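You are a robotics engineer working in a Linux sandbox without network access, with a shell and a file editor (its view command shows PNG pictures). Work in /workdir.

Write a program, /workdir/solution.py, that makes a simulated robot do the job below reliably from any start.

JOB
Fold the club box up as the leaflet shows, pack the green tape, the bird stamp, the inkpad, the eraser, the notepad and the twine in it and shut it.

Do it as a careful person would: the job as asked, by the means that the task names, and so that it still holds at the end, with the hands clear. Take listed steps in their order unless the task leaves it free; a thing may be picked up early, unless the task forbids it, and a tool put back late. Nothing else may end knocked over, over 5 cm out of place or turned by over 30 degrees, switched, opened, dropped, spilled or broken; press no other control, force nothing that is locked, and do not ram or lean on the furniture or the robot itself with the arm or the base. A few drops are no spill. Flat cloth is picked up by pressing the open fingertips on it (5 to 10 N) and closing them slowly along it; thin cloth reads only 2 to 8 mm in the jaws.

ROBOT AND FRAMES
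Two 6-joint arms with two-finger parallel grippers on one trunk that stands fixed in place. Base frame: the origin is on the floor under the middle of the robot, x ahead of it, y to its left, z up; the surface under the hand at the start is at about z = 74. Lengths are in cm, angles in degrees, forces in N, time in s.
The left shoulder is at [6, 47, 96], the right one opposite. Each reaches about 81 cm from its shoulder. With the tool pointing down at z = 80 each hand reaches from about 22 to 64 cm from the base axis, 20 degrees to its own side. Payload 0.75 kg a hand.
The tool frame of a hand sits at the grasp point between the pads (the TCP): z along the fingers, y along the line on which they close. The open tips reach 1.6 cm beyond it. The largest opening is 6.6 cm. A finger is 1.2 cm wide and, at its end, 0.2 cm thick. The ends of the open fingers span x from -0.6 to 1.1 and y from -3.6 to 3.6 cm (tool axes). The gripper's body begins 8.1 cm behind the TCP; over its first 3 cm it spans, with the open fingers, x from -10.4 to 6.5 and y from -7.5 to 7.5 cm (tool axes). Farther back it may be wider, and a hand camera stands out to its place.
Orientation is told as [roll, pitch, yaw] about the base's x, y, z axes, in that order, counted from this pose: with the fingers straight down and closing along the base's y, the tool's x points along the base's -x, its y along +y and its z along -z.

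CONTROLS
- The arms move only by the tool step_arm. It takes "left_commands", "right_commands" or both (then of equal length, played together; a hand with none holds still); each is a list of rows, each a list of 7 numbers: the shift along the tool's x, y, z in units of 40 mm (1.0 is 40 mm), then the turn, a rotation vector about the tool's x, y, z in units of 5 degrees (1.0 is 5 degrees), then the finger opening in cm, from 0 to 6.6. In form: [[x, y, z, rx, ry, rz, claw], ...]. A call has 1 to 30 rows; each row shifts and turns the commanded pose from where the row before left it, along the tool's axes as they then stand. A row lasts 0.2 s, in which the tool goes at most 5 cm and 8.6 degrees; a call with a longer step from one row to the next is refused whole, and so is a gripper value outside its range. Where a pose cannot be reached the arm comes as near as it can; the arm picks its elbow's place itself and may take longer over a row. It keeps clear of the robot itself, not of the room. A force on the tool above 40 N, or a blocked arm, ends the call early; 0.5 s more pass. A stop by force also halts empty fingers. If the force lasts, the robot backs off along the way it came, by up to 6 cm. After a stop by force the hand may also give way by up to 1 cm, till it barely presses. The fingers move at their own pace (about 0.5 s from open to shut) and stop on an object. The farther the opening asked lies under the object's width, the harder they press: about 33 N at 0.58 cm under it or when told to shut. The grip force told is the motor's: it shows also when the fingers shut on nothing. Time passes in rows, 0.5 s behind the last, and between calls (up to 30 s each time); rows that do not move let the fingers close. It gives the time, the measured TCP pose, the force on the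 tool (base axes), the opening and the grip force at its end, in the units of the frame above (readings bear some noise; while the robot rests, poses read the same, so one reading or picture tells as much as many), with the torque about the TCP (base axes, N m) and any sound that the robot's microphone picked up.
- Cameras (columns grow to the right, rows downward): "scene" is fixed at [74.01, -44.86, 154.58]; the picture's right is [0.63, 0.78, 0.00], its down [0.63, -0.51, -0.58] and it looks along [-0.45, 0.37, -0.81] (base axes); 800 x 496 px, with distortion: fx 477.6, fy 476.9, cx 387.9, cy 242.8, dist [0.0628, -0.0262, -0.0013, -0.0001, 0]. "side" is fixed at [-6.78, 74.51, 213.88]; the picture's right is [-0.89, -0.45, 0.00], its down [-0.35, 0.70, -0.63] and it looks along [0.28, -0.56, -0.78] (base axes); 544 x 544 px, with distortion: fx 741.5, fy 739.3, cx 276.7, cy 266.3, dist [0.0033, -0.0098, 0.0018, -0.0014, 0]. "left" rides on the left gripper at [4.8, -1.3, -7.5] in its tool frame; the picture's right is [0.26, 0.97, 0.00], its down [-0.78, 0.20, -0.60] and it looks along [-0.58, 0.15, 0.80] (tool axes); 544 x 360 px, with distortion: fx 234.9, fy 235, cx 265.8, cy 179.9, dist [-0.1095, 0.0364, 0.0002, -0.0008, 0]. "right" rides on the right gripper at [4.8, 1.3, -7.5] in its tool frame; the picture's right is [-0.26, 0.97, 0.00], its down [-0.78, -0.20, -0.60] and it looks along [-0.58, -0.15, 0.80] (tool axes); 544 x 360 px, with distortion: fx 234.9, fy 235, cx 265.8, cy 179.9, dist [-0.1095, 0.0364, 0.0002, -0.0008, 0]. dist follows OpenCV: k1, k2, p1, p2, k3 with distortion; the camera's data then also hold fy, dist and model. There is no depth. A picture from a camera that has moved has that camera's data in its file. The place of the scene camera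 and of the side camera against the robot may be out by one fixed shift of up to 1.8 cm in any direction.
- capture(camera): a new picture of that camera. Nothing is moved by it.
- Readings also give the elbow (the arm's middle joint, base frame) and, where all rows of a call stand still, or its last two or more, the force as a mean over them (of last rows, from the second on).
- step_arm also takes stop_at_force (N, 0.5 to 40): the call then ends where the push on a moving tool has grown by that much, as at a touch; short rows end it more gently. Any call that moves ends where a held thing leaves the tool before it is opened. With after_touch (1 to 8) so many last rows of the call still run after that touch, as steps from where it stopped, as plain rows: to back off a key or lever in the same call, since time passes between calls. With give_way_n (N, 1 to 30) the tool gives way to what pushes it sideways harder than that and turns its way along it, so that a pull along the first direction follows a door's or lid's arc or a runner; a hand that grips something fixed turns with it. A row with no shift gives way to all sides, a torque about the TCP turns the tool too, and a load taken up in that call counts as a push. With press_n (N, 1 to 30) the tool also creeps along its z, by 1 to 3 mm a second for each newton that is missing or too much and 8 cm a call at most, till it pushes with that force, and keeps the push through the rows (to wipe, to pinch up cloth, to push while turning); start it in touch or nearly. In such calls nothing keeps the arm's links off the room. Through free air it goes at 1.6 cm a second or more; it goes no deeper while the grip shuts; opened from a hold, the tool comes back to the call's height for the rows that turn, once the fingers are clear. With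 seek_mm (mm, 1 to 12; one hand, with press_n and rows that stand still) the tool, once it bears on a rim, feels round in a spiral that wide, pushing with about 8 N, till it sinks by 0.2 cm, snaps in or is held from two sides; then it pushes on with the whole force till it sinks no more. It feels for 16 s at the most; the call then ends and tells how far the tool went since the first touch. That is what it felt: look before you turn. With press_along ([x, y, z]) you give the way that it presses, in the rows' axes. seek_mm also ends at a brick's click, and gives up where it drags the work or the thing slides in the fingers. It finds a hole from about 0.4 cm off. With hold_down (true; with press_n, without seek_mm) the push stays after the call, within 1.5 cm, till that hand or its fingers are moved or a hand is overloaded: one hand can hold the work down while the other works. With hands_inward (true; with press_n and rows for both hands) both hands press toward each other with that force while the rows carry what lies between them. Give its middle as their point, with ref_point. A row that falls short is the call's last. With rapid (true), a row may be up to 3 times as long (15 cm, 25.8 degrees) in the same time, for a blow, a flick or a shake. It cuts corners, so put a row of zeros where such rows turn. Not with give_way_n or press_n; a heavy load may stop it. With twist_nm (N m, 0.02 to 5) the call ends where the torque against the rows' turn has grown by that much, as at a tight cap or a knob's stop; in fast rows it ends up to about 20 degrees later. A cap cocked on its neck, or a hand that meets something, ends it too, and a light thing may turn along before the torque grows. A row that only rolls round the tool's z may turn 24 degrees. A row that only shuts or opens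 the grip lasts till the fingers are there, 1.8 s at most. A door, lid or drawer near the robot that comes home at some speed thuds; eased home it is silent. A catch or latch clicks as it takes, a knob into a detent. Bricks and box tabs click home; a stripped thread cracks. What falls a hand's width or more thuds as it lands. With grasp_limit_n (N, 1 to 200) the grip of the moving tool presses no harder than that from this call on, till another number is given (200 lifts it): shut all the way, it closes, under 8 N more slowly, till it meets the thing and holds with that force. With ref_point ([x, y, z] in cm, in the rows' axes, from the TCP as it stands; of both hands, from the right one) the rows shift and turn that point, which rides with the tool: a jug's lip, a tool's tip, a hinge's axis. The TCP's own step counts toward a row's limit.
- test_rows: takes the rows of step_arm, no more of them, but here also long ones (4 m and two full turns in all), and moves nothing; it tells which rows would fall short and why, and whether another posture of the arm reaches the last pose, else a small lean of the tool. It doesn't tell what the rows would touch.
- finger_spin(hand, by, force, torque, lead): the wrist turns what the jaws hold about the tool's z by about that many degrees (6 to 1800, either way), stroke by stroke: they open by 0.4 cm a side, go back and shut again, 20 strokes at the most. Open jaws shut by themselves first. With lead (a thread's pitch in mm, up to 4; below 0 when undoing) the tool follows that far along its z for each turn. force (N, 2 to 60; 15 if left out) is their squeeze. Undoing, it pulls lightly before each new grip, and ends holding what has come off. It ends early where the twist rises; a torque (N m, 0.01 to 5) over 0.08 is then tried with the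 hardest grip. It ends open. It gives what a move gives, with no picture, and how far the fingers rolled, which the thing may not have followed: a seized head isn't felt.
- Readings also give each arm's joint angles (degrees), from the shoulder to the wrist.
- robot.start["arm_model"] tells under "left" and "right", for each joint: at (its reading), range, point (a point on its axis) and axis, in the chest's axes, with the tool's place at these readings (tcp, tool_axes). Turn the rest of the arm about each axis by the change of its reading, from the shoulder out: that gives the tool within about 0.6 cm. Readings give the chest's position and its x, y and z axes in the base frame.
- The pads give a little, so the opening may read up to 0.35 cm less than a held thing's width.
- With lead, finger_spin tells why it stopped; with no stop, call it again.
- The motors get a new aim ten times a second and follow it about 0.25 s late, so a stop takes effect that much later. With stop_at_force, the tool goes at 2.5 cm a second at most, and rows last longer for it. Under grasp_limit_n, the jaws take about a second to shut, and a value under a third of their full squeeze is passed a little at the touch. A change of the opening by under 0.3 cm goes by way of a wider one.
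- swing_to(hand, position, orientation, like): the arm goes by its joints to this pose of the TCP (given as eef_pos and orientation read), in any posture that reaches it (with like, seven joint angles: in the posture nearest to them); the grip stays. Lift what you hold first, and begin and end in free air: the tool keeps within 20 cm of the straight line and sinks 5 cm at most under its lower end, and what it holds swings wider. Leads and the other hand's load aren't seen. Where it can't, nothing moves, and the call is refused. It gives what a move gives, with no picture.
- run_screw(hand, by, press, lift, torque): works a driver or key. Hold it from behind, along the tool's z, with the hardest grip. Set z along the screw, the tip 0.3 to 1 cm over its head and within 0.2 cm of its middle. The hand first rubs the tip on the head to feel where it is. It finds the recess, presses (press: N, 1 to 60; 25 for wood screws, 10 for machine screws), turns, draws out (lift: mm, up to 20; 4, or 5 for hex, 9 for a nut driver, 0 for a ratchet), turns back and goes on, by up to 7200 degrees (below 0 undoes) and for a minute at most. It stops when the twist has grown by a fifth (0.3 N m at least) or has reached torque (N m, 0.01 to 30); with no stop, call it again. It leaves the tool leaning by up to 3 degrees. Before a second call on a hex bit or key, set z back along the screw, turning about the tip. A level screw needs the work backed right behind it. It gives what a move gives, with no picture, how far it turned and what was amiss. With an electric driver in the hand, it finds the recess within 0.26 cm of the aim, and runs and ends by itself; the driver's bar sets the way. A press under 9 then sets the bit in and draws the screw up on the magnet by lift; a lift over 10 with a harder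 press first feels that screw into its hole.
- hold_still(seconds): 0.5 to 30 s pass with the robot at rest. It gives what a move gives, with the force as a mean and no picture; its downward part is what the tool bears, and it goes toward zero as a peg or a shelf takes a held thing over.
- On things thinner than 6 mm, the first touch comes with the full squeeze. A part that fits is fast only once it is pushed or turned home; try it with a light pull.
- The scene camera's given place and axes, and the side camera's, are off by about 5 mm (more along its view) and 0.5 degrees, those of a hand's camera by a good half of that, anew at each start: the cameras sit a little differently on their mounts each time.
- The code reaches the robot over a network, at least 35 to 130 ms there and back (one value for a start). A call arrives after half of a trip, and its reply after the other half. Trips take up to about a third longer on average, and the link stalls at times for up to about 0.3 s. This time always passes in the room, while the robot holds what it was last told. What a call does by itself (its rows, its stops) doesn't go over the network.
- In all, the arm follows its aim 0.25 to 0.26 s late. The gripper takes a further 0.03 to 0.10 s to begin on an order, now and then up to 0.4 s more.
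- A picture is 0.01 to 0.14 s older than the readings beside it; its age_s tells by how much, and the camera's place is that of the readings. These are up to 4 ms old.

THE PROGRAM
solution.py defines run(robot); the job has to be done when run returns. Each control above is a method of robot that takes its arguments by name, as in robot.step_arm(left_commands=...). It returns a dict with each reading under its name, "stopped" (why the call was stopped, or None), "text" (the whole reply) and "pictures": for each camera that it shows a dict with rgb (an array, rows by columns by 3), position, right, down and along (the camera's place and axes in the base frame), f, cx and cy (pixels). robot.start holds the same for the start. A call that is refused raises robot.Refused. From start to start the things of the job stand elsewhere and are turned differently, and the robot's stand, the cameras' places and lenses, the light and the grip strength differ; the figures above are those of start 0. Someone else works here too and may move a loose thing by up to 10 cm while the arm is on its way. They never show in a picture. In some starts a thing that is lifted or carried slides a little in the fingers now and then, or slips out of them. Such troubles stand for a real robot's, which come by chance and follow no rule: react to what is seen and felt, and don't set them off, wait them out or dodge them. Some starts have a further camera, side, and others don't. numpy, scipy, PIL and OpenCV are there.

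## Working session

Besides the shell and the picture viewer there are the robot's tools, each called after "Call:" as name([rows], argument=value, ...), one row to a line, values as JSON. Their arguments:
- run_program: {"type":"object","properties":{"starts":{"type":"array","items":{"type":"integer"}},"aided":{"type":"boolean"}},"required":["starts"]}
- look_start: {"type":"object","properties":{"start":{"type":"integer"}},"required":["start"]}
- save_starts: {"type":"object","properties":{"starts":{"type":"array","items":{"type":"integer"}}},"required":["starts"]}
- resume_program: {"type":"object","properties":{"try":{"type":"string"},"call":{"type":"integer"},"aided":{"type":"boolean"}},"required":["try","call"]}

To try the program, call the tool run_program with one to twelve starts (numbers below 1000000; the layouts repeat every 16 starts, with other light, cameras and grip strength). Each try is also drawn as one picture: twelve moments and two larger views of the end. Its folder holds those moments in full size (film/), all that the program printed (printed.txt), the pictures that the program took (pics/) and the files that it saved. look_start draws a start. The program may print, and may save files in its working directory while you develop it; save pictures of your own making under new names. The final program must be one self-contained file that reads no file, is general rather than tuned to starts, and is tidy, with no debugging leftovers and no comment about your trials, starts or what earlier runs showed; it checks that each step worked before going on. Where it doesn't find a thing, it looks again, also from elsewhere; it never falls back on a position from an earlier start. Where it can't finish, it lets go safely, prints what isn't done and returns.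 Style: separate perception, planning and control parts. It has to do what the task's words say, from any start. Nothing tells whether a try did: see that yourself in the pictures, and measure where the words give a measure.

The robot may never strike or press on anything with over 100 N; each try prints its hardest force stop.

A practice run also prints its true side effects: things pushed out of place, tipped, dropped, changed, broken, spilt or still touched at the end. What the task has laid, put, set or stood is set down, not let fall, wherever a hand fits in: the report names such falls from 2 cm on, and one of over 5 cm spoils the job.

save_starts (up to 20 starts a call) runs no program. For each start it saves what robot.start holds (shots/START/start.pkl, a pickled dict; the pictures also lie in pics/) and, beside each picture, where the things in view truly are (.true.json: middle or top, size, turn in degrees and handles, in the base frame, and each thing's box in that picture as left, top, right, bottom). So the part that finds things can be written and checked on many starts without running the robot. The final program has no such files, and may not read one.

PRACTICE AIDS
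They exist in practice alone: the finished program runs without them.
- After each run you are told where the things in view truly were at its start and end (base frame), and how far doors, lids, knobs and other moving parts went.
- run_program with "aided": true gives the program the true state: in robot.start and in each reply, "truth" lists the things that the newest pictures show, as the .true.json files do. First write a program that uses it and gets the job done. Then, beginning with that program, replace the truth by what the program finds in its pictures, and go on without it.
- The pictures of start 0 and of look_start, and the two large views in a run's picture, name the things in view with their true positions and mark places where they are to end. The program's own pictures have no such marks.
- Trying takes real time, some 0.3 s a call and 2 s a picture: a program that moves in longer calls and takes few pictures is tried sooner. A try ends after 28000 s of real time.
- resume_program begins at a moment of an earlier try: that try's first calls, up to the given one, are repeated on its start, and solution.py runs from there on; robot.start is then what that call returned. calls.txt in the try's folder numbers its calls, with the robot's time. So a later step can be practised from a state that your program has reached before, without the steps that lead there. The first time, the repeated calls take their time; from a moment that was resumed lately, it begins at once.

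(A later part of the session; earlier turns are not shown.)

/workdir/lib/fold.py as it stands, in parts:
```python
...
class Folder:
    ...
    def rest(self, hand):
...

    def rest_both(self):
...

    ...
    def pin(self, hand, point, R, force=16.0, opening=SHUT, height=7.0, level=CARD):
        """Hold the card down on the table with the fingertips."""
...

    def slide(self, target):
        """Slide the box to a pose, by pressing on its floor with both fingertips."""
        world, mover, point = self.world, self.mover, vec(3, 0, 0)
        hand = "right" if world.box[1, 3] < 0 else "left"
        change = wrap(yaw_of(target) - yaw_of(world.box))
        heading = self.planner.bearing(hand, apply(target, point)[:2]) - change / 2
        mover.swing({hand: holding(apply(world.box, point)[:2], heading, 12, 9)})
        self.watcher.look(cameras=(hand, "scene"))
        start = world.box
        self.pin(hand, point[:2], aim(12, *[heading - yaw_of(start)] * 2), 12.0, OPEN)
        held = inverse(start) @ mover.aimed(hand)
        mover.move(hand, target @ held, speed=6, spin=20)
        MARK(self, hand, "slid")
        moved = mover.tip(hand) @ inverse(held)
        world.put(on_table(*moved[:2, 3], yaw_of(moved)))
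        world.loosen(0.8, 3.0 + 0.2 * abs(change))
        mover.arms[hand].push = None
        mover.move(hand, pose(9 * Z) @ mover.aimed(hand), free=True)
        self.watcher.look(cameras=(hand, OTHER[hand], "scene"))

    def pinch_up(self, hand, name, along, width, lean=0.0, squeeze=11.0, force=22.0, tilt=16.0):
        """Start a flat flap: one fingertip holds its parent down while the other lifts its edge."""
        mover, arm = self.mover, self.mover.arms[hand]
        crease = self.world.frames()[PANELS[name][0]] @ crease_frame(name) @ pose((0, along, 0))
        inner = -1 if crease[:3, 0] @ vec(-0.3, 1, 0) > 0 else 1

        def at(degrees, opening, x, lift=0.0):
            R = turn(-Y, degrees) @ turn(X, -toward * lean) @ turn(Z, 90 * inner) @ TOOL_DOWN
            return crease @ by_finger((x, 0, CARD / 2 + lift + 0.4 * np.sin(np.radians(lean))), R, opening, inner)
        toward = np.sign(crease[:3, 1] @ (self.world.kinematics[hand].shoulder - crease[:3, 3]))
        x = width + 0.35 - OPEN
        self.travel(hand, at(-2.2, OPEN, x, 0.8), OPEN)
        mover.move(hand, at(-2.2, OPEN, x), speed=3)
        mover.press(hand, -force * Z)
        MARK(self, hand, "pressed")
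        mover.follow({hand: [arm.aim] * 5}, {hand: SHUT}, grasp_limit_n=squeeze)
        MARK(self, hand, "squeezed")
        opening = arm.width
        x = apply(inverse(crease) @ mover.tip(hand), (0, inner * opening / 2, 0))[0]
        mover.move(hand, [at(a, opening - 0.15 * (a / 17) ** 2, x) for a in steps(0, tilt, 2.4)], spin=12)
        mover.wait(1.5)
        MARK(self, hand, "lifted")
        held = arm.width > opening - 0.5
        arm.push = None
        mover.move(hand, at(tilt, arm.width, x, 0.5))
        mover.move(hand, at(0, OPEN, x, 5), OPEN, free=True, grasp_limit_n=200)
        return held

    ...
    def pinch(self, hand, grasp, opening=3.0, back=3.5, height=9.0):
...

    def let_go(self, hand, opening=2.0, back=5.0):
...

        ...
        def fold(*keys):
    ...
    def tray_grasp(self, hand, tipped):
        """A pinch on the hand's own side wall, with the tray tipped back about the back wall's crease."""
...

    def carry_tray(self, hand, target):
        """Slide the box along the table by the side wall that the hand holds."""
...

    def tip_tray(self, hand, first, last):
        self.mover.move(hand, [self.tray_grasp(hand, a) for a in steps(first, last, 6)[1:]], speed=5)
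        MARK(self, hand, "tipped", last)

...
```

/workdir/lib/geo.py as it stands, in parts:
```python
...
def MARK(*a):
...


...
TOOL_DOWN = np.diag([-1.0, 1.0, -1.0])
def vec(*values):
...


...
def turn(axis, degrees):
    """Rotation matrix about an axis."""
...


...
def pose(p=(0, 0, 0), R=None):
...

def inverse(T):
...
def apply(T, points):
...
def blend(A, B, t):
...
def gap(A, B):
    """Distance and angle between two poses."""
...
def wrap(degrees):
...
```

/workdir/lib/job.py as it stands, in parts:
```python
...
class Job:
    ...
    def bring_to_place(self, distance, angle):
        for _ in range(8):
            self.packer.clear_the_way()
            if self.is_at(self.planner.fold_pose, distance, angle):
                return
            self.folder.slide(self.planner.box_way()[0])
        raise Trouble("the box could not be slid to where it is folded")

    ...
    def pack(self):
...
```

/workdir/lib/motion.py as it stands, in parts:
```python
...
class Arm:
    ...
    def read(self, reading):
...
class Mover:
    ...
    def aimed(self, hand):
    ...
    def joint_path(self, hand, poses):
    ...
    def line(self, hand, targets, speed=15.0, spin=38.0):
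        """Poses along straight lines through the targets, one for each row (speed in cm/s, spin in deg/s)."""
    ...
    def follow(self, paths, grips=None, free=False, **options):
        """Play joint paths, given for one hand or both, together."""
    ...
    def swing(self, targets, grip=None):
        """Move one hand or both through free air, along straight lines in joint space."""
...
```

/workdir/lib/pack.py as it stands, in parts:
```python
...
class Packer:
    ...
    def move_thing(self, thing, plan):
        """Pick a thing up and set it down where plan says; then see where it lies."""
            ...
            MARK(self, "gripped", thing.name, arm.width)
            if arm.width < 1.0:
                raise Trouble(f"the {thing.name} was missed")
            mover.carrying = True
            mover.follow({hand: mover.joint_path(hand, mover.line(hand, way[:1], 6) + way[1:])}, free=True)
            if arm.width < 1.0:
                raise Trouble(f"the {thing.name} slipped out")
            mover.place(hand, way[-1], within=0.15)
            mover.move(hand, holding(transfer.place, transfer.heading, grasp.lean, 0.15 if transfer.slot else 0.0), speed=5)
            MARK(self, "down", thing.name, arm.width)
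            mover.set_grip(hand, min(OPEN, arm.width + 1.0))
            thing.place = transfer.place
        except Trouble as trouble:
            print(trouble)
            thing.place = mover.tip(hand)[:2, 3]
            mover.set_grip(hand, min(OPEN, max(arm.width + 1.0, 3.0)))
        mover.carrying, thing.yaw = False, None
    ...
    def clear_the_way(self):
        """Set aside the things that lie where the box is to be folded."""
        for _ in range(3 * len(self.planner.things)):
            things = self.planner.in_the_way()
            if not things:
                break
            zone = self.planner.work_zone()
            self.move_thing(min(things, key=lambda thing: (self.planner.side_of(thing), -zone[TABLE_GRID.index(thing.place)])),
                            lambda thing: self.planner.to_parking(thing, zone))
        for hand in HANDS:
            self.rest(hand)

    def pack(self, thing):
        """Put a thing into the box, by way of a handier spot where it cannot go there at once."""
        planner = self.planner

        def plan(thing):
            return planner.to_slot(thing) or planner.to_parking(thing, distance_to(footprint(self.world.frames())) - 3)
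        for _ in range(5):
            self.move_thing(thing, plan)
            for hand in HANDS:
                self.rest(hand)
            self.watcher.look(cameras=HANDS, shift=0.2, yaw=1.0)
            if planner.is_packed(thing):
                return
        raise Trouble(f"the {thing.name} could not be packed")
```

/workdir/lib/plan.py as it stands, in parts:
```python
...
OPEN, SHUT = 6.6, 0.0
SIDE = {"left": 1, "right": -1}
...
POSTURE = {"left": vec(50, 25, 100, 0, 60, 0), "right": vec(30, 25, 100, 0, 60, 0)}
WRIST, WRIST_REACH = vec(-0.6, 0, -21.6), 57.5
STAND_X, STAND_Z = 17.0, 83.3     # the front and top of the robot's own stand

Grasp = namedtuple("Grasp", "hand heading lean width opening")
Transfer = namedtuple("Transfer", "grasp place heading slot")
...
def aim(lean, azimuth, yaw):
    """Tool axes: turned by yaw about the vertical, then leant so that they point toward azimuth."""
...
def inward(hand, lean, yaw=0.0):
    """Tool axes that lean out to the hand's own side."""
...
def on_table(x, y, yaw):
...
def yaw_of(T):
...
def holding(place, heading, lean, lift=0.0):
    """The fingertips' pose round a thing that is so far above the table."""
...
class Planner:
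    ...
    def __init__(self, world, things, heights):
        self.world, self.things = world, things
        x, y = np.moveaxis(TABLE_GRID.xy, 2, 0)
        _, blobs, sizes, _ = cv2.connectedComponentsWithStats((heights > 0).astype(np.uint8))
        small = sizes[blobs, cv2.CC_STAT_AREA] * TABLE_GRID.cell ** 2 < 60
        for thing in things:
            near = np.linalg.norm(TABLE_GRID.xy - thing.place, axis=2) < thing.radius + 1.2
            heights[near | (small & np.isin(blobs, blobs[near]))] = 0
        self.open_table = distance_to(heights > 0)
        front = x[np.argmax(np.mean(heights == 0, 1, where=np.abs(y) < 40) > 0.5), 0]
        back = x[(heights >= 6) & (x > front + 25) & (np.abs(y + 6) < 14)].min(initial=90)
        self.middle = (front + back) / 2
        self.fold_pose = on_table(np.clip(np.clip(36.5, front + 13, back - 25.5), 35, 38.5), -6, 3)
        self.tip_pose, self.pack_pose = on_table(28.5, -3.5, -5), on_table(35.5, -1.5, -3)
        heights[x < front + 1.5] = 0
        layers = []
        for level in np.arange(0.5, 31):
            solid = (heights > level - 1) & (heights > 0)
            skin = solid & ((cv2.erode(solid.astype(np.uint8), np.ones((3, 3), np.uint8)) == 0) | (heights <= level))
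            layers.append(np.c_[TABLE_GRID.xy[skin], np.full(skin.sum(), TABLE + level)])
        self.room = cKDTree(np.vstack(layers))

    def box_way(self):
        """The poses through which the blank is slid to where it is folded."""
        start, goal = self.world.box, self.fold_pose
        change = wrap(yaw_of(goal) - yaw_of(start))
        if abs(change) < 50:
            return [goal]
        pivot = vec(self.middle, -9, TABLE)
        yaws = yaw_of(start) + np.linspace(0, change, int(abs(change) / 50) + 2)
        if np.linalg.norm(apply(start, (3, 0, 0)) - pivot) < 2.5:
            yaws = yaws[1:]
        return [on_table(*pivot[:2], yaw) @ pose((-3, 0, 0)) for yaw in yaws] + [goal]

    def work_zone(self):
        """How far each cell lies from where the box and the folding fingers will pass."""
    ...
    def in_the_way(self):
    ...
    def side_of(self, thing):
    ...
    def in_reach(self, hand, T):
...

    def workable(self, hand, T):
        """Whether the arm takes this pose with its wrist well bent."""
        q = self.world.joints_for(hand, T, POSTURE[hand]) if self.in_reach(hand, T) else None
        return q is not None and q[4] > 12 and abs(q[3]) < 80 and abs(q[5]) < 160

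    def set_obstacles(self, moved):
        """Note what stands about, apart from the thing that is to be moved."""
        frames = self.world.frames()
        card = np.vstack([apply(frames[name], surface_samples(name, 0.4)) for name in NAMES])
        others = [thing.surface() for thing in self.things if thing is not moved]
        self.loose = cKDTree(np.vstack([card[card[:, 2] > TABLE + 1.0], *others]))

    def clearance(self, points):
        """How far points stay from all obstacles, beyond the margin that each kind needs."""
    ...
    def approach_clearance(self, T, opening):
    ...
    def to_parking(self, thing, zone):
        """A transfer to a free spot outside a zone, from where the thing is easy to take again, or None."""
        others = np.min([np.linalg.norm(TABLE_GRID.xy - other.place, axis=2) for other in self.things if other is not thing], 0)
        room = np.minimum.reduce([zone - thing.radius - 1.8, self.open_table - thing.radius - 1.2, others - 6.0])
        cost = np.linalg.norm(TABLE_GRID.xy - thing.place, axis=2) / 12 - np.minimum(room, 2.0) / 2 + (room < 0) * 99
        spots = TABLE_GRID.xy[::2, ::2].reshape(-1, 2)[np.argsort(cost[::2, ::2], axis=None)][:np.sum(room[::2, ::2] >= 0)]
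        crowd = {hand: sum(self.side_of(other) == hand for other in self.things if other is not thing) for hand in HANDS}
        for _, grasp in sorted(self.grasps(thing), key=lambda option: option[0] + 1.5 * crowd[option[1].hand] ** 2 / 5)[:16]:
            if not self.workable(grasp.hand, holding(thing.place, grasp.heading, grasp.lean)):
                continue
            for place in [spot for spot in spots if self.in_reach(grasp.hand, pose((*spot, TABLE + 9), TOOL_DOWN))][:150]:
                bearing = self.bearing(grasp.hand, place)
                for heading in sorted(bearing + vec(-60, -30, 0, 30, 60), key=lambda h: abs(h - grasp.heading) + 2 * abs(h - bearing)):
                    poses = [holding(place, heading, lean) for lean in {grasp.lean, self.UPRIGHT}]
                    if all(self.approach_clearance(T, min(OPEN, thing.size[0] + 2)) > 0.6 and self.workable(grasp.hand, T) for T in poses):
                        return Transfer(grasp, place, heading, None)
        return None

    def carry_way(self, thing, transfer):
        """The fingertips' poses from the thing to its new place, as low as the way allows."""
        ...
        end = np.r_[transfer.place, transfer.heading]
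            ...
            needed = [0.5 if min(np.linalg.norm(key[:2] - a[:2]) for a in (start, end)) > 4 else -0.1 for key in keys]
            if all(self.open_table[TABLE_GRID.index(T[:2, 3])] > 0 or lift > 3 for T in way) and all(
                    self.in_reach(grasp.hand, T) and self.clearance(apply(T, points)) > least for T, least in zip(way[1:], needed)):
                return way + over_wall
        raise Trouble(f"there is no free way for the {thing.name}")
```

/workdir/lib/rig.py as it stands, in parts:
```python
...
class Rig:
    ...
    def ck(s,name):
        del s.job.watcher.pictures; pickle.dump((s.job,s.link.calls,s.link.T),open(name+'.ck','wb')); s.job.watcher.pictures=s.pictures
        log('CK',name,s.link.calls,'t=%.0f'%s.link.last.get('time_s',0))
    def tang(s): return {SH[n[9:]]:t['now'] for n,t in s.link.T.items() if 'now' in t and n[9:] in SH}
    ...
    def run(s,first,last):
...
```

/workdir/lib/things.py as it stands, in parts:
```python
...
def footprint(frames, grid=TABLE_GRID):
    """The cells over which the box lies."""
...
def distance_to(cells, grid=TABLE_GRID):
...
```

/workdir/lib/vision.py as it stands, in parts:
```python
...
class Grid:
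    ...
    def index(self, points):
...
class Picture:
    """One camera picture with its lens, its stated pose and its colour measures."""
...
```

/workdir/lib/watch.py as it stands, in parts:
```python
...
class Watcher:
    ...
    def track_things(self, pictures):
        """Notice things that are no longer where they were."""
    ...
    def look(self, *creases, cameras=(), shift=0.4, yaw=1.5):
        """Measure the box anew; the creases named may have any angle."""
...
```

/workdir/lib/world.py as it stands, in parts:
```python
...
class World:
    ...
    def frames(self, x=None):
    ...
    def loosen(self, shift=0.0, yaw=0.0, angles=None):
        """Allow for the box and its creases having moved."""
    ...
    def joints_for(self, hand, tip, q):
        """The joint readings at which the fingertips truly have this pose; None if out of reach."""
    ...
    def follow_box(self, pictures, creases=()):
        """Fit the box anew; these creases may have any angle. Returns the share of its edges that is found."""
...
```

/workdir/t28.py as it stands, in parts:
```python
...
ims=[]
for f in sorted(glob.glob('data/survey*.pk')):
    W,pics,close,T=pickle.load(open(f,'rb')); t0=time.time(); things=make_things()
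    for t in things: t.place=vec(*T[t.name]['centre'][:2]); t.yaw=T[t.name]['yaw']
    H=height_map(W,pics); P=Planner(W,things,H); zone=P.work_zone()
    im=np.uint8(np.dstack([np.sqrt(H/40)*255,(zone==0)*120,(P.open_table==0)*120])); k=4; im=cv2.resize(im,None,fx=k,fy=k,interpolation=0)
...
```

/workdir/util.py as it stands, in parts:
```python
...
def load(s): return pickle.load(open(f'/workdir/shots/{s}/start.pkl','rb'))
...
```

```bash
cd /workdir && python3 - <<'E'
s=open('lib/plan.py').read()
a=s.index('    def workable('); b=s.index('    def set_obstacles')
s=s[:a]+'''    def workable(self, hand, *poses):
        """Whether the arm goes through these poses with its wrist well bent."""
        q = POSTURE[hand]
        for T in poses:
            q = self.world.joints_for(hand, T, q) if self.in_reach(hand, T) else None
            if q is None or q[4] < 12 or abs(q[3]) > 80 or abs(q[5]) > 160:
                return False
        return True

'''+s[b:]
s=s.replace('''                    poses = [holding(place, heading, lean) for lean in {grasp.lean, self.UPRIGHT}]
                    if all(self.approach_clearance(T, min(OPEN, thing.size[0] + 2)) > 0.6 and self.workable(grasp.hand, T) for T in poses):
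                        return Transfer(grasp, place, heading, None)
''','''                    poses = [holding(place, heading, lean) for lean in {grasp.lean, self.UPRIGHT}]
                    keys = np.linspace((*place, heading), (*thing.place, grasp.heading), 9)
                    if (all(self.approach_clearance(T, min(OPEN, thing.size[0] + 2)) > 0.6 and self.workable(grasp.hand, T) for T in poses)
                            and self.workable(grasp.hand, *(holding(key[:2], key[2], grasp.lean, 2) for key in keys))):
                        return Transfer(grasp, place, heading, None)
''').replace("pose((*spot, TABLE + 9), TOOL_DOWN))][:150]:","pose((*spot, TABLE), TOOL_DOWN))][:150:3]:")
s=s.replace('''            if all(self.open_table[TABLE_GRID.index(T[:2, 3])] > 0 or lift > 3 for T in way) and all(
                    self.in_reach(grasp.hand, T) and self.clearance(apply(T, points)) > least for T, least in zip(way[1:], needed)):
                return way + over_wall''','''            if (all(self.clearance(apply(T, points)) > least for T, least in zip(way[1:], needed))
                    and all(T[0, 3] > self.front + 2 for T in way[2:]) and self.workable(grasp.hand, *way, *over_wall)):
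                return way + over_wall''')
s=s.replace("        front = x[np.argmax","        self.front = front = x[np.argmax").replace("35, 38.5), -6, 3)","35, 38.5), -6, 2)")
s=s.replace('''        if abs(change) < 50:
            return [goal]
        pivot = vec(self.middle, -9, TABLE)
        yaws = yaw_of(start) + np.linspace(0, change, int(abs(change) / 50) + 2)
        if np.linalg.norm(apply(start, (3, 0, 0)) - pivot) < 2.5:
            yaws = yaws[1:]
        return [on_table(*pivot[:2], yaw) @ pose((-3, 0, 0)) for yaw in yaws] + [goal]''','''        pivot = apply(goal, BALANCE) if abs(change) < 50 else vec(self.middle, -8, TABLE)
        yaws = yaw_of(start) + np.linspace(0, change, int(abs(change) / 50) + 2)
        way = [on_table(*pivot[:2], yaw) @ pose(-BALANCE) for yaw in yaws] + [goal]
        return way[1:] if gap(start, way[0])[0] < 3.5 else way''')
s=s.replace('''Grasp = namedtuple''','''BALANCE = vec(3, 0, 0)            # the point of the blank by which it slides without turning

Grasp = namedtuple''').replace("robot's own stand\n\nBALANCE","robot's own stand\nBALANCE")
open('lib/plan.py','w').write(s)
s=open('lib/fold.py').read()
a=s.index('    def slide('); b=s.index('    def pinch_up')
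s=s[:a]+'''    def slide(self, target):
        """Slide the flat blank to a pose, pressing on it with one hand, or with both where it is to turn."""
        world, mover = self.world, self.mover
        change = wrap(yaw_of(target) - yaw_of(world.box))
        if abs(change) > 1 or gap(world.box, target)[0] < 3:
            across = turn(Z, -change / 2 - yaw_of(world.box)) @ Y
            grips = {hand: (BALANCE + 6 * SIDE[hand] * across, inward(hand, 28)) for hand in HANDS}
        else:
            hand = "right" if world.box[1, 3] < 0 else "left"
            bearing = self.planner.bearing(hand, apply(world.box, BALANCE)[:2])
            grips = {hand: (BALANCE, aim(15, bearing, bearing))}
        mover.swing({hand: pose(apply(world.box, point) + 9 * Z, R) for hand, (point, R) in grips.items()})
        start = world.box
        self.watcher.look(cameras=(*grips, "scene"))
        if gap(start, world.box)[0] > 2:
            return
        start = world.box
        for hand, (point, R) in grips.items():
            self.pin(hand, point[:2], start[:3, :3].T @ R, 10.0)
        distance, angle = gap(start, target)
        shares = np.linspace(0, 1, int(max(distance / 1.2, angle / 4)) + 2)[1:]
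        boxes = [blend(start @ pose(BALANCE), target @ pose(BALANCE), t) @ pose(-BALANCE) for t in shares]
        held = {hand: apply(inverse(start), mover.aimed(hand)[:3, 3]) for hand in grips}
        mover.follow({hand: mover.joint_path(hand, [pose(apply(box, held[hand]), R) for box in boxes]) for hand, (_, R) in grips.items()})
        MARK(self, hand, "slid")
        world.put(target)
        world.loosen(1.0, 4.0 if len(grips) == 2 else 12.0)
        for hand in grips:
            mover.arms[hand].push = None
        mover.follow({hand: mover.joint_path(hand, mover.line(hand, [pose(9 * Z) @ mover.aimed(hand)])) for hand in grips}, dict.fromkeys(grips, OPEN), True)
        self.watcher.look(cameras=(*HANDS, "scene"))

'''+s[b:]
open('lib/fold.py','w').write(s)
s=open('lib/pack.py').read()
s=s.replace("0.15 if transfer.slot else 0.0), speed=5)","-0.3 if transfer.slot else -0.45), speed=5)")
s=s.replace('''        for _ in range(3 * len(self.planner.things)):
            things = self.planner.in_the_way()
            if not things:
                break
            zone = self.planner.work_zone()
            self.move_thing(min(things, key=lambda thing: (self.planner.side_of(thing), -zone[TABLE_GRID.index(thing.place)])),
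                            lambda thing: self.planner.to_parking(thing, zone))
        for hand in HANDS:
            self.rest(hand)
''','''        planner = self.planner
        for _ in range(3 * len(planner.things)):
            things, zone = planner.in_the_way(), planner.work_zone()
            if not things:
                return
            self.move_thing(min(things, key=lambda thing: (planner.side_of(thing), -zone[TABLE_GRID.index(thing.place)])),
                            lambda thing: planner.to_parking(thing, zone) or planner.to_handier_spot(thing))
            if not planner.in_the_way():
                for hand in HANDS:
                    self.rest(hand)
''').replace("planner.to_parking(thing, distance_to(footprint(self.world.frames())) - 3)","planner.to_handier_spot(thing)")
open('lib/pack.py','w').write(s)
s=open('lib/plan.py').read()
s=s.replace('''    def carry_way(self''','''    def to_handier_spot(self, thing):
        """A transfer to any free spot beside the box, or None."""
        elsewhere = np.linalg.norm(TABLE_GRID.xy - thing.place, axis=2) > 3
        return self.to_parking(thing, distance_to(footprint(self.world.frames())) * elsewhere)

    def carry_way(self''')
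open('lib/plan.py','w').write(s)
s=open('lib/job.py').read()
s=s.replace('''            self.folder.slide(self.planner.box_way()[0])
''','''            if self.angle("side-") < 60:
                self.folder.slide(self.planner.box_way()[0])
            else:
                self.folder.shift_tray(self.planner.fold_pose)
                self.folder.rest_both()
                self.watcher.look()
''')
open('lib/job.py','w').write(s)
s=open('lib/fold.py').read()
s=s.replace('''    def tip_tray(self''','''    def shift_tray(self, target):
        self.pinch("right", self.tray_grasp("right", 0))
        self.carry_tray("right", target)
        self.let_go("right")

    def tip_tray(self''')
open('lib/fold.py','w').write(s)
s=open('lib/rig.py').read()
s=s.replace("'t=%.0f'%s.link.last.get('time_s',0))","'t=%.0f'%s.link.last.get('time_s',0),'wall %.0f cpu %.0f'%(time.time()-T0,time.process_time()))").replace("SHORT={","T0=time.time()\nSHORT={")
open('lib/rig.py','w').write(s)
E
python3 t28.py; cat > t30.py <<'E'
import sys; sys.path[:0]=['lib']
from rig import *
import cProfile,pstats
pr,pics,a,T=pickle.load(open('runs/050_start1/look115.pk','rb')); W=pickle.loads(pr)
job=pickle.load(open('runs/050_start1/s0.ck','rb'))[0]; job.watcher.world=W
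cProfile.run("[Picture.__setstate__(p,{}) for p in pics]; W.follow_box(pics,['side+']); job.watcher.track_things(pics)",'/tmp/p'); pstats.Stats('/tmp/p').sort_stats('cumtime').print_stats(22)
E
python3 t30.py | cut -c1-140 | tail -28
```

```text
16 5s 36.5 43.0 green l h-60 l12 ->[28. 16.] h-85 lift 1.3 | erase l h-42 l12 ->[41. 21.] h23 lift 1.3
17 10s 36.5 43.0 erase r h5 l34 ->[ 46. -36.] h-45 lift 1.3 | notep l h-57 l12 ->[54. 20.] h-29 lift 1.3
23 7s 36.5 43.25 green l h-45 l12 ->[50. 21.] h-31 lift 1.3 | erase l h-11 l12 ->[27. 17.] h-115 lift 1.3 | notep l h13 l12 ->[27. 28.] h-102 lift 3.3
24 3s 36.5 40.0 green l h-60 l12 ->[28. 16.] h-85 lift 1.3 | erase l h-29 l34 ->[55. 18.] h-1 lift 1.3
26 7s 36.5 42.0 bird  r h-17 l12 ->[ 48. -36.] h15 lift 1.3 | inkpa r h-44 l12 ->[ 61. -35.] h12 lift 1.3 | erase r h128 l24 ->[ 28. -33.] h92 lift 1.3 | notep r h57 l24 ->[ 35. -37.] h79 lift 1.3 | twine r h15 l12 ->[ 54. -32.] h17 lift 1.3
29 43s 35.0 38.5 green tape NONE | erase r h29 l42 ->[ 46. -41.] h-51 lift 1.3 | notepad NONE
   Ordered by: cumulative time
   List reduced from 302 to 22 due to restriction <22>

   ncalls  tottime  percall  cumtime  percall filename:lineno(function)
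        1    0.000    0.000    2.035    2.035 {built-in method builtins.exec}
        1    0.000    0.000    2.034    2.034 <string>:1(<module>)
        1    0.000    0.000    1.575    1.575 /workdir/lib/world.py:148(follow_box)
        1    0.000    0.000    0.953    0.953 /workdir/lib/world.py:166(fit)
        1    0.083    0.083    0.953    0.953 /workdir/lib/world.py:207(update)
      150    0.047    0.000    0.707    0.005 /workdir/lib/vision.py:157(__init__)
       30    0.014    0.000    0.679    0.023 /workdir/lib/world.py:189(_linearise)
        1    0.006    0.006    0.622    0.622 /workdir/lib/world.py:132(scan)
      150    0.152    0.001    0.495    0.003 /workdir/lib/vision.py:134(first_hits)
        1    0.002    0.002    0.419    0.419 /workdir/lib/watch.py:87(track_things)
        6    0.002    0.000    0.382    0.064 /workdir/lib/things.py:115(search_thing)
       18    0.004    0.000    0.366    0.020 /workdir/lib/things.py:46(likeness)
      150    0.036    0.000    0.309    0.002 /workdir/lib/vision.py:189(strengths)
       90    0.010    0.000    0.257    0.003 /workdir/lib/world.py:178(_twists)
      690    0.004    0.000    0.227    0.000 /workdir/lib/world.py:191(camera)
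      711    0.005    0.000    0.217    0.000 /workdir/lib/world.py:93(camera_pose)
      600    0.001    0.000    0.212    0.000 /workdir/lib/vision.py:193(<genexpr>)
      450    0.003    0.000    0.211    0.000 /workdir/lib/vision.py:88(sample)
      554    0.004    0.000    0.206    0.000 /workdir/lib/world.py:75(tip)
     5284    0.028    0.000    0.186    0.000 /workdir/lib/geo.py:56(about)
      960    0.115    0.000    0.183    0.000 /workdir/lib/vision.py:65(project)
```

```bash
cd /workdir && python3 - <<'E'
s=open('lib/plan.py').read()
s=s.replace("others - 6.0])","others - 6.0, TABLE_GRID.xy[..., 0] - STAND_X - 7])")
s=s.replace("pose((*spot, TABLE), TOOL_DOWN))][:150:3]:","pose((*spot, TABLE), TOOL_DOWN))][:240:4]:")
open('lib/plan.py','w').write(s)
E
sed -i "s/glob.glob('data\/survey\*.pk')):/glob.glob('data\/survey29.pk')):/" t28.py; sed -i "s/    H=height_map(W,pics); P=/    things[4].place=vec(33.5,1.6); H=height_map(W,pics); P=/" t28.py; python3 t28.py
```

```text
29 33s 35.0 38.5 green l h-45 l12 ->[28. 15.] h-85 lift 1.3 | erase r h29 l42 ->[ 46. -41.] h-51 lift 1.3 | notepad NONE
```

Call:
run_program(starts=[1,3,10,13], aided=true)

```text
start 1: the program ran to its end; ended at 287 s after 221 calls; force stops 0; side effects: none; picture: runs/051_start1/film.png
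truly, at the start (base frame, cm): club box middle [39.4, -15.0, 74.1], turned -106.0 degrees; green tape middle [27.2, 18.0, 74.9], turned -89.0 degrees; club box inside top [39.6, -15.1, 74.3], turned -106.0 degrees; bird stamp middle [42.1, -39.7, 75.0], turned -136.0 degrees; inkpad middle [56.8, -36.7, 74.9], turned -69.0 degrees; eraser middle [53.7, -2.2, 74.8], turned -85.0 degrees; notepad middle [39.2, 13.6, 74.8], turned 123.0 degrees; twine middle [50.1, -42.9, 75.0], turned 4.0 degrees; club box left front ear middle [34.8, -1.8, 74.1], turned to -0.0 degrees (shut 90.0, open 0.0); club box left side middle [42.6, -4.1, 74.1], turned to 0.0 degrees (shut 90.0, open 0.0); club box front wall middle [31.8, -12.8, 74.1], turned to -0.0 degrees (shut 90.0, open 0.0); club box wall top middle [29.3, -12.1, 74.1], turned to -0.0 degrees (shut 90.0, open 0.0); club box inner wall middle [26.9, -11.3, 74.1], turned to -0.0 degrees (shut 90.0, open 0.0); club box left back ear middle [50.2, -6.3, 74.1], turned to 0.0 degrees (shut 90.0, open 0.0); club box right back ear middle [43.8, -28.2, 74.1], turned to 0.0 degrees (shut 90.0, open 0.0); club box right side middle [36.2, -26.0, 74.1], turned to 0.0 degrees (shut 90.0, open 0.0)
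truly, at the end (base frame, cm): club box middle [36.1, -5.9, 74.1], turned -96.0 degrees; green tape middle [27.2, 18.0, 74.9], turned -89.0 degrees; club box inside top [36.3, -5.9, 74.3], turned -96.0 degrees; bird stamp middle [42.1, -39.7, 75.0], turned -136.0 degrees; inkpad middle [56.8, -36.7, 74.9], turned -69.0 degrees; eraser middle [34.0, 18.7, 74.8], turned 16.0 degrees; notepad middle [53.6, 19.3, 74.8], turned 150.0 degrees; twine middle [50.1, -42.9, 75.0], turned 4.0 degrees; club box left side middle [37.4, 5.4, 74.2], turned to 0.7 degrees (shut 90.0, open 0.0); club box right back ear middle [42.7, -18.1, 74.2], turned to 0.7 degrees (shut 90.0, open 0.0); club box right side middle [34.9, -17.3, 74.2], turned to 0.7 degrees (shut 90.0, open 0.0); club box left back ear middle [45.2, 4.5, 74.2], turned to 1.0 degrees (shut 90.0, open 0.0); club box back wall middle [44.0, -6.8, 74.2], turned to 0.2 degrees (shut 90.0, open 0.0); club box left front ear middle [29.3, 6.3, 74.2], turned to 0.5 degrees (shut 90.0, open 0.0); club box front wall middle [28.3, -5.0, 74.2], turned to 0.6 degrees (shut 90.0, open 0.0); club box right lid wing middle [50.5, -17.9, 74.2], turned to 0.3 degrees (shut 90.0, open 0.0)
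truly, parts that move: club box left front ear turns from 90 (shut) to 0 (open) degrees: -0 at the start, -0 to 0.6 on the way, 0.5 at the end; club box left side turns from 90 (shut) to 0 (open) degrees: 0 at the start, 0 to 0.7 on the way, 0.7 at the end; club box front wall turns from 90 (shut) to 0 (open) degrees: -0 at the start, -0 to 0.7 on the way, 0.6 at the end; club box wall top turns from 90 (shut) to 0 (open) degrees: -0 at the start, -0 to -0 on the way, 0 at the end; club box inner wall turns from 90 (shut) to 0 (open) degrees: -0 at the start, -0 to -0 on the way, -0 at the end; club box left back ear turns from 90 (shut) to 0 (open) degrees: 0 at the start, 0 to 1 on the way, 1 at the end; club box right back ear turns from 90 (shut) to 0 (open) degrees: 0 at the start, 0 to 0.9 on the way, 0.7 at the end; club box right side turns from 90 (shut) to 0 (open) degrees: 0 at the start, 0 to 0.7 on the way, 0.7 at the end
the eraser was missed

start 3: the program ran to its end; ended at 318 s after 238 calls; force stops 0; side effects: none; picture: runs/051_start3/film.png
truly, at the start (base frame, cm): club box middle [44.7, -16.8, 74.1], turned -119.0 degrees; green tape middle [41.9, 14.7, 74.9], turned -13.0 degrees; club box inside top [44.8, -16.8, 74.3], turned -119.0 degrees; bird stamp middle [31.2, -34.5, 75.0], turned 81.0 degrees; inkpad middle [53.2, -45.5, 74.9], turned -59.0 degrees; eraser middle [59.7, 6.8, 74.8], turned 67.0 degrees; notepad middle [41.5, 6.4, 74.8], turned 36.0 degrees; twine middle [29.4, -39.8, 75.0], turned -89.0 degrees; club box left front ear middle [43.2, -2.8, 74.1], turned to -0.0 degrees (shut 90.0, open 0.0); club box inner wall middle [33.3, -10.3, 74.1], turned to -0.0 degrees (shut 90.0, open 0.0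); club box wall top middle [35.5, -11.6, 74.1], turned to -0.0 degrees (shut 90.0, open 0.0); club box front wall middle [37.8, -12.9, 74.1], turned to -0.0 degrees (shut 90.0, open 0.0); club box right front ear middle [32.0, -22.7, 74.1], turned to -0.0 degrees (shut 90.0, open 0.0); club box right side middle [39.1, -26.7, 74.1], turned to 0.0 degrees (shut 90.0, open 0.0); purple bead middle [39.9, 21.3, 76.1], turned -90.0 degrees; club box left side middle [50.3, -6.8, 74.1], turned to 0.0 degrees (shut 90.0, open 0.0)
truly, at the end (base frame, cm): club box middle [38.2, -5.2, 74.1], turned -108.0 degrees; green tape middle [57.4, 21.9, 74.9], turned -7.0 degrees; club box inside top [38.4, -5.3, 74.3], turned -108.0 degrees; bird stamp middle [31.2, -34.5, 75.0], turned 81.0 degrees; inkpad middle [53.2, -45.5, 74.9], turned -59.0 degrees; eraser middle [29.6, 26.5, 74.8], turned -11.0 degrees; notepad middle [33.9, 20.0, 74.8], turned 105.0 degrees; twine middle [29.4, -39.8, 75.0], turned -89.0 degrees; club box left side middle [41.7, 5.6, 74.2], turned to 0.7 degrees (shut 90.0, open 0.0); club box right back ear middle [42.1, -18.5, 74.2], turned to 0.8 degrees (shut 90.0, open 0.0); club box back wall middle [45.7, -7.7, 74.2], turned to 0.0 degrees (shut 90.0, open 0.0); club box right side middle [34.6, -16.1, 74.2], turned to 0.9 degrees (shut 90.0, open 0.0); club box front wall middle [30.7, -2.8, 74.2], turned to 0.3 degrees (shut 90.0, open 0.0); club box left front ear middle [34.0, 8.2, 74.2], turned to 0.4 degrees (shut 90.0, open 0.0); club box left back ear middle [49.2, 3.2, 74.2], turned to 0.6 degrees (shut 90.0, open 0.0); club box wall top middle [28.2, -2.0, 74.2], turned to -0.1 degrees (shut 90.0, open 0.0)
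truly, parts that move: club box left front ear turns from 90 (shut) to 0 (open) degrees: -0 at the start, -0 to 0.4 on the way, 0.4 at the end; club box inner wall turns from 90 (shut) to 0 (open) degrees: -0 at the start, -0 to -0 on the way, -0 at the end; club box wall top turns from 90 (shut) to 0 (open) degrees: -0 at the start, -0.1 to -0 on the way, -0.1 at the end; club box front wall turns from 90 (shut) to 0 (open) degrees: -0 at the start, -0 to 0.5 on the way, 0.3 at the end; club box right front ear turns from 90 (shut) to 0 (open) degrees: -0 at the start, -0 to -0 on the way, -0 at the end; club box right side turns from 90 (shut) to 0 (open) degrees: 0 at the start, 0 to 1 on the way, 0.9 at the end; club box left side turns from 90 (shut) to 0 (open) degrees: 0 at the start, 0 to 0.7 on the way, 0.7 at the end; club box right back ear turns from 90 (shut) to 0 (open) degrees: 0 at the start, 0 to 0.8 on the way, 0.8 at the end
the green tape was missed

start 10: the program ran to its end; ended at 265 s after 160 calls; force stops 1, the hardest at 40 N; side effects: none; picture: runs/051_start10/film.png
truly, at the start (base frame, cm): club box middle [44.5, -6.2, 74.1], turned 130.0 degrees; green tape middle [40.5, 20.7, 74.9], turned 104.0 degrees; club box inside top [44.4, -6.3, 74.3], turned 130.0 degrees; bird stamp middle [45.4, -25.8, 75.0], turned -17.0 degrees; inkpad middle [57.2, -20.9, 74.9], turned 136.0 degrees; eraser middle [24.7, 9.4, 74.8], turned -52.0 degrees; notepad middle [34.1, 11.4, 74.8], turned 57.0 degrees; twine middle [55.6, -28.8, 75.0], turned 7.0 degrees; club box right side middle [37.2, 2.6, 74.1], turned to 0.0 degrees (shut 90.0, open 0.0); club box left lid wing middle [39.2, -24.1, 74.1], turned to 0.0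 degrees (shut 90.0, open 0.0); club box right back ear middle [31.2, -2.4, 74.1], turned to 0.0 degrees (shut 90.0, open 0.0); club box right front ear middle [43.5, 7.8, 74.1], turned to -0.0 degrees (shut 90.0, open 0.0); club box lid flap middle [27.4, -20.4, 74.1], turned to 0.0 degrees (shut 90.0, open 0.0); club box lid middle [32.8, -16.0, 74.1], turned to -0.0 degrees (shut 90.0, open 0.0); club box left back ear middle [45.8, -19.9, 74.1], turned to 0.0 degrees (shut 90.0, open 0.0); club box back wall middle [38.5, -11.2, 74.1], turned to -0.0 degrees (shut 90.0, open 0.0)
truly, at the end (base frame, cm): club box middle [46.5, -5.2, 74.2], turned 145.0 degrees; green tape middle [40.5, 20.7, 74.9], turned 104.0 degrees; club box inside top [46.4, -5.4, 74.3], turned 145.0 degrees; bird stamp middle [48.4, -36.0, 75.0], turned 15.0 degrees; inkpad middle [63.0, -37.8, 74.9], turned 99.0 degrees; eraser middle [41.0, -36.7, 74.8], turned -133.0 degrees; notepad middle [31.4, -35.0, 74.8], turned 87.0 degrees; twine middle [57.2, -32.0, 75.0], turned 8.0 degrees; club box back wall middle [42.0, -11.8, 74.1], turned to -0.0 degrees (shut 90.0, open 0.0); club box right side middle [37.1, 1.2, 74.2], turned to 0.7 degrees (shut 90.0, open 0.0); club box lid middle [37.8, -17.9, 74.2], turned to 0.4 degrees (shut 90.0, open 0.0); club box right back ear middle [32.7, -5.3, 74.2], turned to 1.0 degrees (shut 90.0, open 0.0); club box left back ear middle [51.4, -18.2, 74.2], turned to 1.2 degrees (shut 90.0, open 0.0); club box right front ear middle [41.7, 8.0, 74.2], turned to 0.4 degrees (shut 90.0, open 0.0); club box front wall middle [51.0, 1.3, 74.2], turned to 0.4 degrees (shut 90.0, open 0.0); club box left lid wing middle [46.2, -23.9, 74.2], turned to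 0.6 degrees (shut 90.0, open 0.0)
truly, parts that move: club box right side turns from 90 (shut) to 0 (open) degrees: 0 at the start, 0 to 0.7 on the way, 0.7 at the end; club box left lid wing turns from 90 (shut) to 0 (open) degrees: 0 at the start, 0 to 0.6 on the way, 0.6 at the end; club box right back ear turns from 90 (shut) to 0 (open) degrees: 0 at the start, 0 to 1.3 on the way, 1 at the end; club box right front ear turns from 90 (shut) to 0 (open) degrees: -0 at the start, -0 to 0.4 on the way, 0.4 at the end; club box lid flap turns from 90 (shut) to 0 (open) degrees: 0 at the start, 0 to 0 on the way, 0 at the end; club box lid turns from 90 (shut) to 0 (open) degrees: -0 at the start, -0 to 0.4 on the way, 0.4 at the end; club box left back ear turns from 90 (shut) to 0 (open) degrees: 0 at the start, 0 to 1.2 on the way, 1.2 at the end; club box back wall turns from 90 (shut) to 0 (open) degrees: -0 at the start, -0 to 0.1 on the way, -0 at the end

start 13: the program ran to its end; ended at 10968 s after 2171 calls; force stops 0; side effects: none; picture: runs/051_start13/film.png
truly, at the start (base frame, cm): club box middle [34.6, -20.7, 74.1], turned -98.0 degrees; green tape middle [35.8, 11.4, 74.9], turned 67.0 degrees; club box inside top [34.8, -20.7, 74.3], turned -98.0 degrees; bird stamp middle [30.3, -48.1, 75.0], turned 76.0 degrees; inkpad middle [34.9, -41.4, 74.9], turned 95.0 degrees; eraser middle [54.3, -4.2, 74.8], turned 29.0 degrees; notepad middle [33.5, 1.6, 74.8], turned 66.0 degrees; twine middle [54.5, -41.4, 75.0], turned 139.0 degrees; club box left front ear middle [28.2, -8.2, 74.1], turned to -0.0 degrees (shut 90.0, open 0.0); club box left side middle [36.3, -9.4, 74.1], turned to 0.0 degrees (shut 90.0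, open 0.0); club box left back ear middle [44.1, -10.6, 74.1], turned to 0.0 degrees (shut 90.0, open 0.0); club box front wall middle [26.8, -19.5, 74.1], turned to -0.0 degrees (shut 90.0, open 0.0); club box wall top middle [24.2, -19.1, 74.1], turned to -0.0 degrees (shut 90.0, open 0.0); club box inner wall middle [21.7, -18.7, 74.1], turned to -0.0 degrees (shut 90.0, open 0.0); purple bead middle [29.9, 21.3, 76.1], turned -90.0 degrees; club box right side middle [32.9, -32.0, 74.1], turned to 0.0 degrees (shut 90.0, open 0.0)
truly, at the end (base frame, cm): club box middle [35.1, -6.4, 74.1], turned -93.0 degrees; green tape middle [47.9, 20.8, 74.9], turned 36.0 degrees; club box inside top [35.2, -6.4, 74.3], turned -93.0 degrees; bird stamp middle [30.3, -48.1, 75.0], turned 76.0 degrees; inkpad middle [34.9, -41.4, 74.9], turned 95.0 degrees; eraser middle [46.8, -38.1, 74.8], turned 57.0 degrees; notepad middle [52.0, 13.8, 74.8], turned 114.0 degrees; twine middle [54.5, -41.4, 75.0], turned 139.0 degrees; club box left side middle [35.8, 5.0, 74.2], turned to 0.6 degrees (shut 90.0, open 0.0); club box right side middle [34.4, -17.8, 74.2], turned to 0.8 degrees (shut 90.0, open 0.0); club box right back ear middle [42.2, -18.2, 74.2], turned to 0.7 degrees (shut 90.0, open 0.0); club box left back ear middle [43.6, 4.5, 74.2], turned to 0.6 degrees (shut 90.0, open 0.0); club box back wall middle [43.0, -6.8, 74.2], turned to 0.2 degrees (shut 90.0, open 0.0); club box left front ear middle [27.6, 5.5, 74.2], turned to 0.6 degrees (shut 90.0, open 0.0); club box front wall middle [27.1, -5.9, 74.2], turned to 0.6 degrees (shut 90.0, open 0.0); club box right lid wing middle [50.0, -17.6, 74.2], turned to 0.2 degrees (shut 90.0, open 0.0)
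truly, parts that move: club box left front ear turns from 90 (shut) to 0 (open) degrees: -0 at the start, -0 to 0.7 on the way, 0.6 at the end; club box left side turns from 90 (shut) to 0 (open) degrees: 0 at the start, 0 to 0.6 on the way, 0.6 at the end; club box left back ear turns from 90 (shut) to 0 (open) degrees: 0 at the start, 0 to 0.7 on the way, 0.6 at the end; club box front wall turns from 90 (shut) to 0 (open) degrees: -0 at the start, -0 to 0.8 on the way, 0.6 at the end; club box wall top turns from 90 (shut) to 0 (open) degrees: -0 at the start, -0.1 to -0 on the way, -0.1 at the end; club box inner wall turns from 90 (shut) to 0 (open) degrees: -0 at the start, -0.1 to -0 on the way, -0.1 at the end; club box right side turns from 90 (shut) to 0 (open) degrees: 0 at the start, 0 to 0.9 on the way, 0.8 at the end; club box right front ear turns from 90 (shut) to 0 (open) degrees: -0 at the start, -0 to 0.6 on the way, 0.5 at the end
```

```bash
cd /workdir; grep -h "slid\|CK\|ERR\|STOP" runs/051_start1/log.txt | cut -c1-130| head -12; echo; tail -12 runs/051_start10/log.txt | cut -c1-220; echo; grep -v search runs/051_start13/log.txt | cut -c1-140 | sed -n '5,34p'; grep "CK\|ERR" runs/051_start13/log.txt runs/051_start3/log.txt | cut -c1-200
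```

```text
CK s0 16 t=40 wall 81 cpu 26
70 slid r [-1.7  7.8  0.4] F [  1 -12  16] w 0.0 | [37.0, -6.1] -18.0  
91 slid r [ 5.8 -5.6  0.3] F [-10  -7  10] w 0.0 | [35.5, -4.4] -16.0  
112 slid r [ 5.  -6.3  0.3] F [-10  -4  13] w 0.0 | [35.9, -4.9] -12.0  
133 slid r [ 3.6 -5.8  0.2] F [-13  -8  18] w 0.0 | [36.0, -5.0] -10.0  
154 slid r [ 3.5 -5.8  0.3] F [-11  -7  14] w 0.0 | [36.1, -5.4] -9.0  
175 slid r [ 3.3 -5.9  0.2] F [-13 -11  21] w 0.0 | [36.1, -5.4] -9.0  
196 slid r [ 3.5 -5.9  0.2] F [-10  -8  15] w 0.0 | [36.1, -5.8] -8.0  
217 slid r [ 3.4 -5.8  0.2] F [-11 -12  20] w 0.0 | [36.1, -5.7] -7.0  
ERR [('run', 69), ('run', 5), ('run', 56), ('lay_out', 73), ('bring_to_place', 70)] plan.Trouble: the box could not be slid to whe

95 down eraser 2.07 | [40.9, -36.7, 74.8] -133.0 
99 locate eraser [ 40.4 -36.9] 48 0.96 0.96 | [41.0, -36.7, 74.8] -133.0 
105 look lerisc 0.84 [  44.2   -6.3 -140.5] err [-0.3 -0.1 -0.5] 
118 slid r [4.7 5.  0.3] F [13 -5 15] w 0.0 | [45.3, -5.6] 225.0  
122 look lerisc 0.86 [  44.9   -5.8 -135. ] err [-0.3 -0.1 -0. ] 
126 look lerisc 0.84 [  44.9   -5.8 -135. ] err [-0.3 -0.1 -0. ] 
139 slid r [6.1 4.2 0.2] F [14 -7 17] w 0.0 | [45.7, -5.0] 231.0  
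143 look lerisc 0.83 [  45.5   -5.3 -129. ] err [-0.3 -0.1 -0. ] 
147 look lerisc 0.84 [  45.5   -5.3 -129.1] err [-0.3 -0.1 -0.1] 
159 slid r [7.3 3.2 0.2] F [13 -7 17] w 0.0 | [46.3, -4.8] 235.0  
   STOP 160 ['stops so far: 1, the hardest at 40 N', 'stopped in row 2 (right hand): the force on the tool passed its limit at 40 N (the readings are from after the stop); the commanded pose is now the measured one']
ERR [('run', 69), ('run', 5), ('run', 56), ('lay_out', 73), ('bring_to_place', 65), ('slide', 110), ('follow', 113), ('_play', 150)] plan.Trouble: stopped in row 2 (right hand): the force on the tool passed its limit at 

CK s0 16 t=40 wall 75 cpu 25
16 plan tape l h-0 l12 w3.6 o6.0 -> [48. 21.] h-32 
19 locate tape [35.8 11.4] 0 0.71 0.99 | [35.8, 11.4, 74.9] 67.0 
19 plan tape l h-0 l12 w3.6 o6.0 -> [33. 10.] h-54 
23 gripped tape 3.45 | [35.9, 11.4, 74.9] 66.0 
28 down tape 3.45 | [32.9, 9.8, 74.9] 13.0 1
32 locate tape [33.2  9.8] 0 0.70 0.99 | [33.0, 9.8, 74.9] 13.0 
32 plan tape l h-60 l12 w3.6 o6.0 -> [31. 12.] h6 
34 locate tape [33.1  9.9] 0 0.71 0.99 | [33.0, 9.8, 74.9] 13.0 
34 plan tape l h-60 l12 w3.6 o6.0 -> [36. 11.] h-50 
38 gripped tape 3.45 | [33.1, 9.7, 75.0] 13.0 
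41 down tape 3.45 | [35.9, 10.9, 74.9] 23.0 
45 locate tape [36. 11.] 0 0.70 0.99 | [35.9, 10.8, 74.9] 23.0 
45 plan tape l h-45 l12 w3.6 o6.0 -> [48. 21.] h-32 
47 locate tape [36.  10.9] 0 0.73 0.99 | [35.9, 10.8, 74.9] 23.0 
47 plan tape l h-45 l12 w3.6 o6.0 -> [48. 21.] h-32 
50 gripped tape 3.45 | [36.0, 10.8, 75.0] 23.0 
55 down tape 3.45 | [47.9, 20.9, 74.9] 36.0 
59 locate tape [48. 21.] 0 0.72 0.99 | [47.9, 20.8, 74.9] 36.0 
59 plan eraser r h45 l34 w2.2 o4.6 -> [ 46. -41.] h69 
64 locate eraser [54.  -4.4] 30 0.33 0.96 | [54.3, -4.2, 74.8] 29.0 
64 plan eraser r h30 l34 w2.2 o4.6 -> [ 46. -41.] h69 
69 gripped eraser 2.09 | [54.4, -4.2, 74.8] 30.0 
73 down eraser 2.09 | [46.5, -40.6, 75.1] 68.0 1
77 locate eraser [ 46.7 -41. ] 60 0.54 0.86 | [46.6, -40.8, 75.1] 61.0 11
77 plan notepad l h-60 l12 w4.0 o6.4 -> [36.  4.] h-55 
82 locate notepad [33.7  1.7] 66 0.98 0.98 | [33.5, 1.6, 74.8] 66.0 
82 plan notepad l h-24 l12 w4.0 o6.4 -> [36.  4.] h-55 
87 gripped notepad 3.89 | [33.4, 1.7, 74.8] 66.0 
90 down notepad 3.89 | [35.9, 3.7, 74.8] 35.0 
runs/051_start13/log.txt:CK s0 16 t=40 wall 75 cpu 25
runs/051_start13/log.txt:ERR [('run', 69), ('run', 5), ('run', 56), ('lay_out', 73), ('bring_to_place', 70)] plan.Trouble: the box could not be slid to where it is folded
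runs/051_start3/log.txt:CK s0 16 t=42 wall 78 cpu 26
runs/051_start3/log.txt:ERR [('run', 69), ('run', 5), ('run', 56), ('lay_out', 73), ('bring_to_place', 70)] plan.Trouble: the box could not be slid to where it is folded
```

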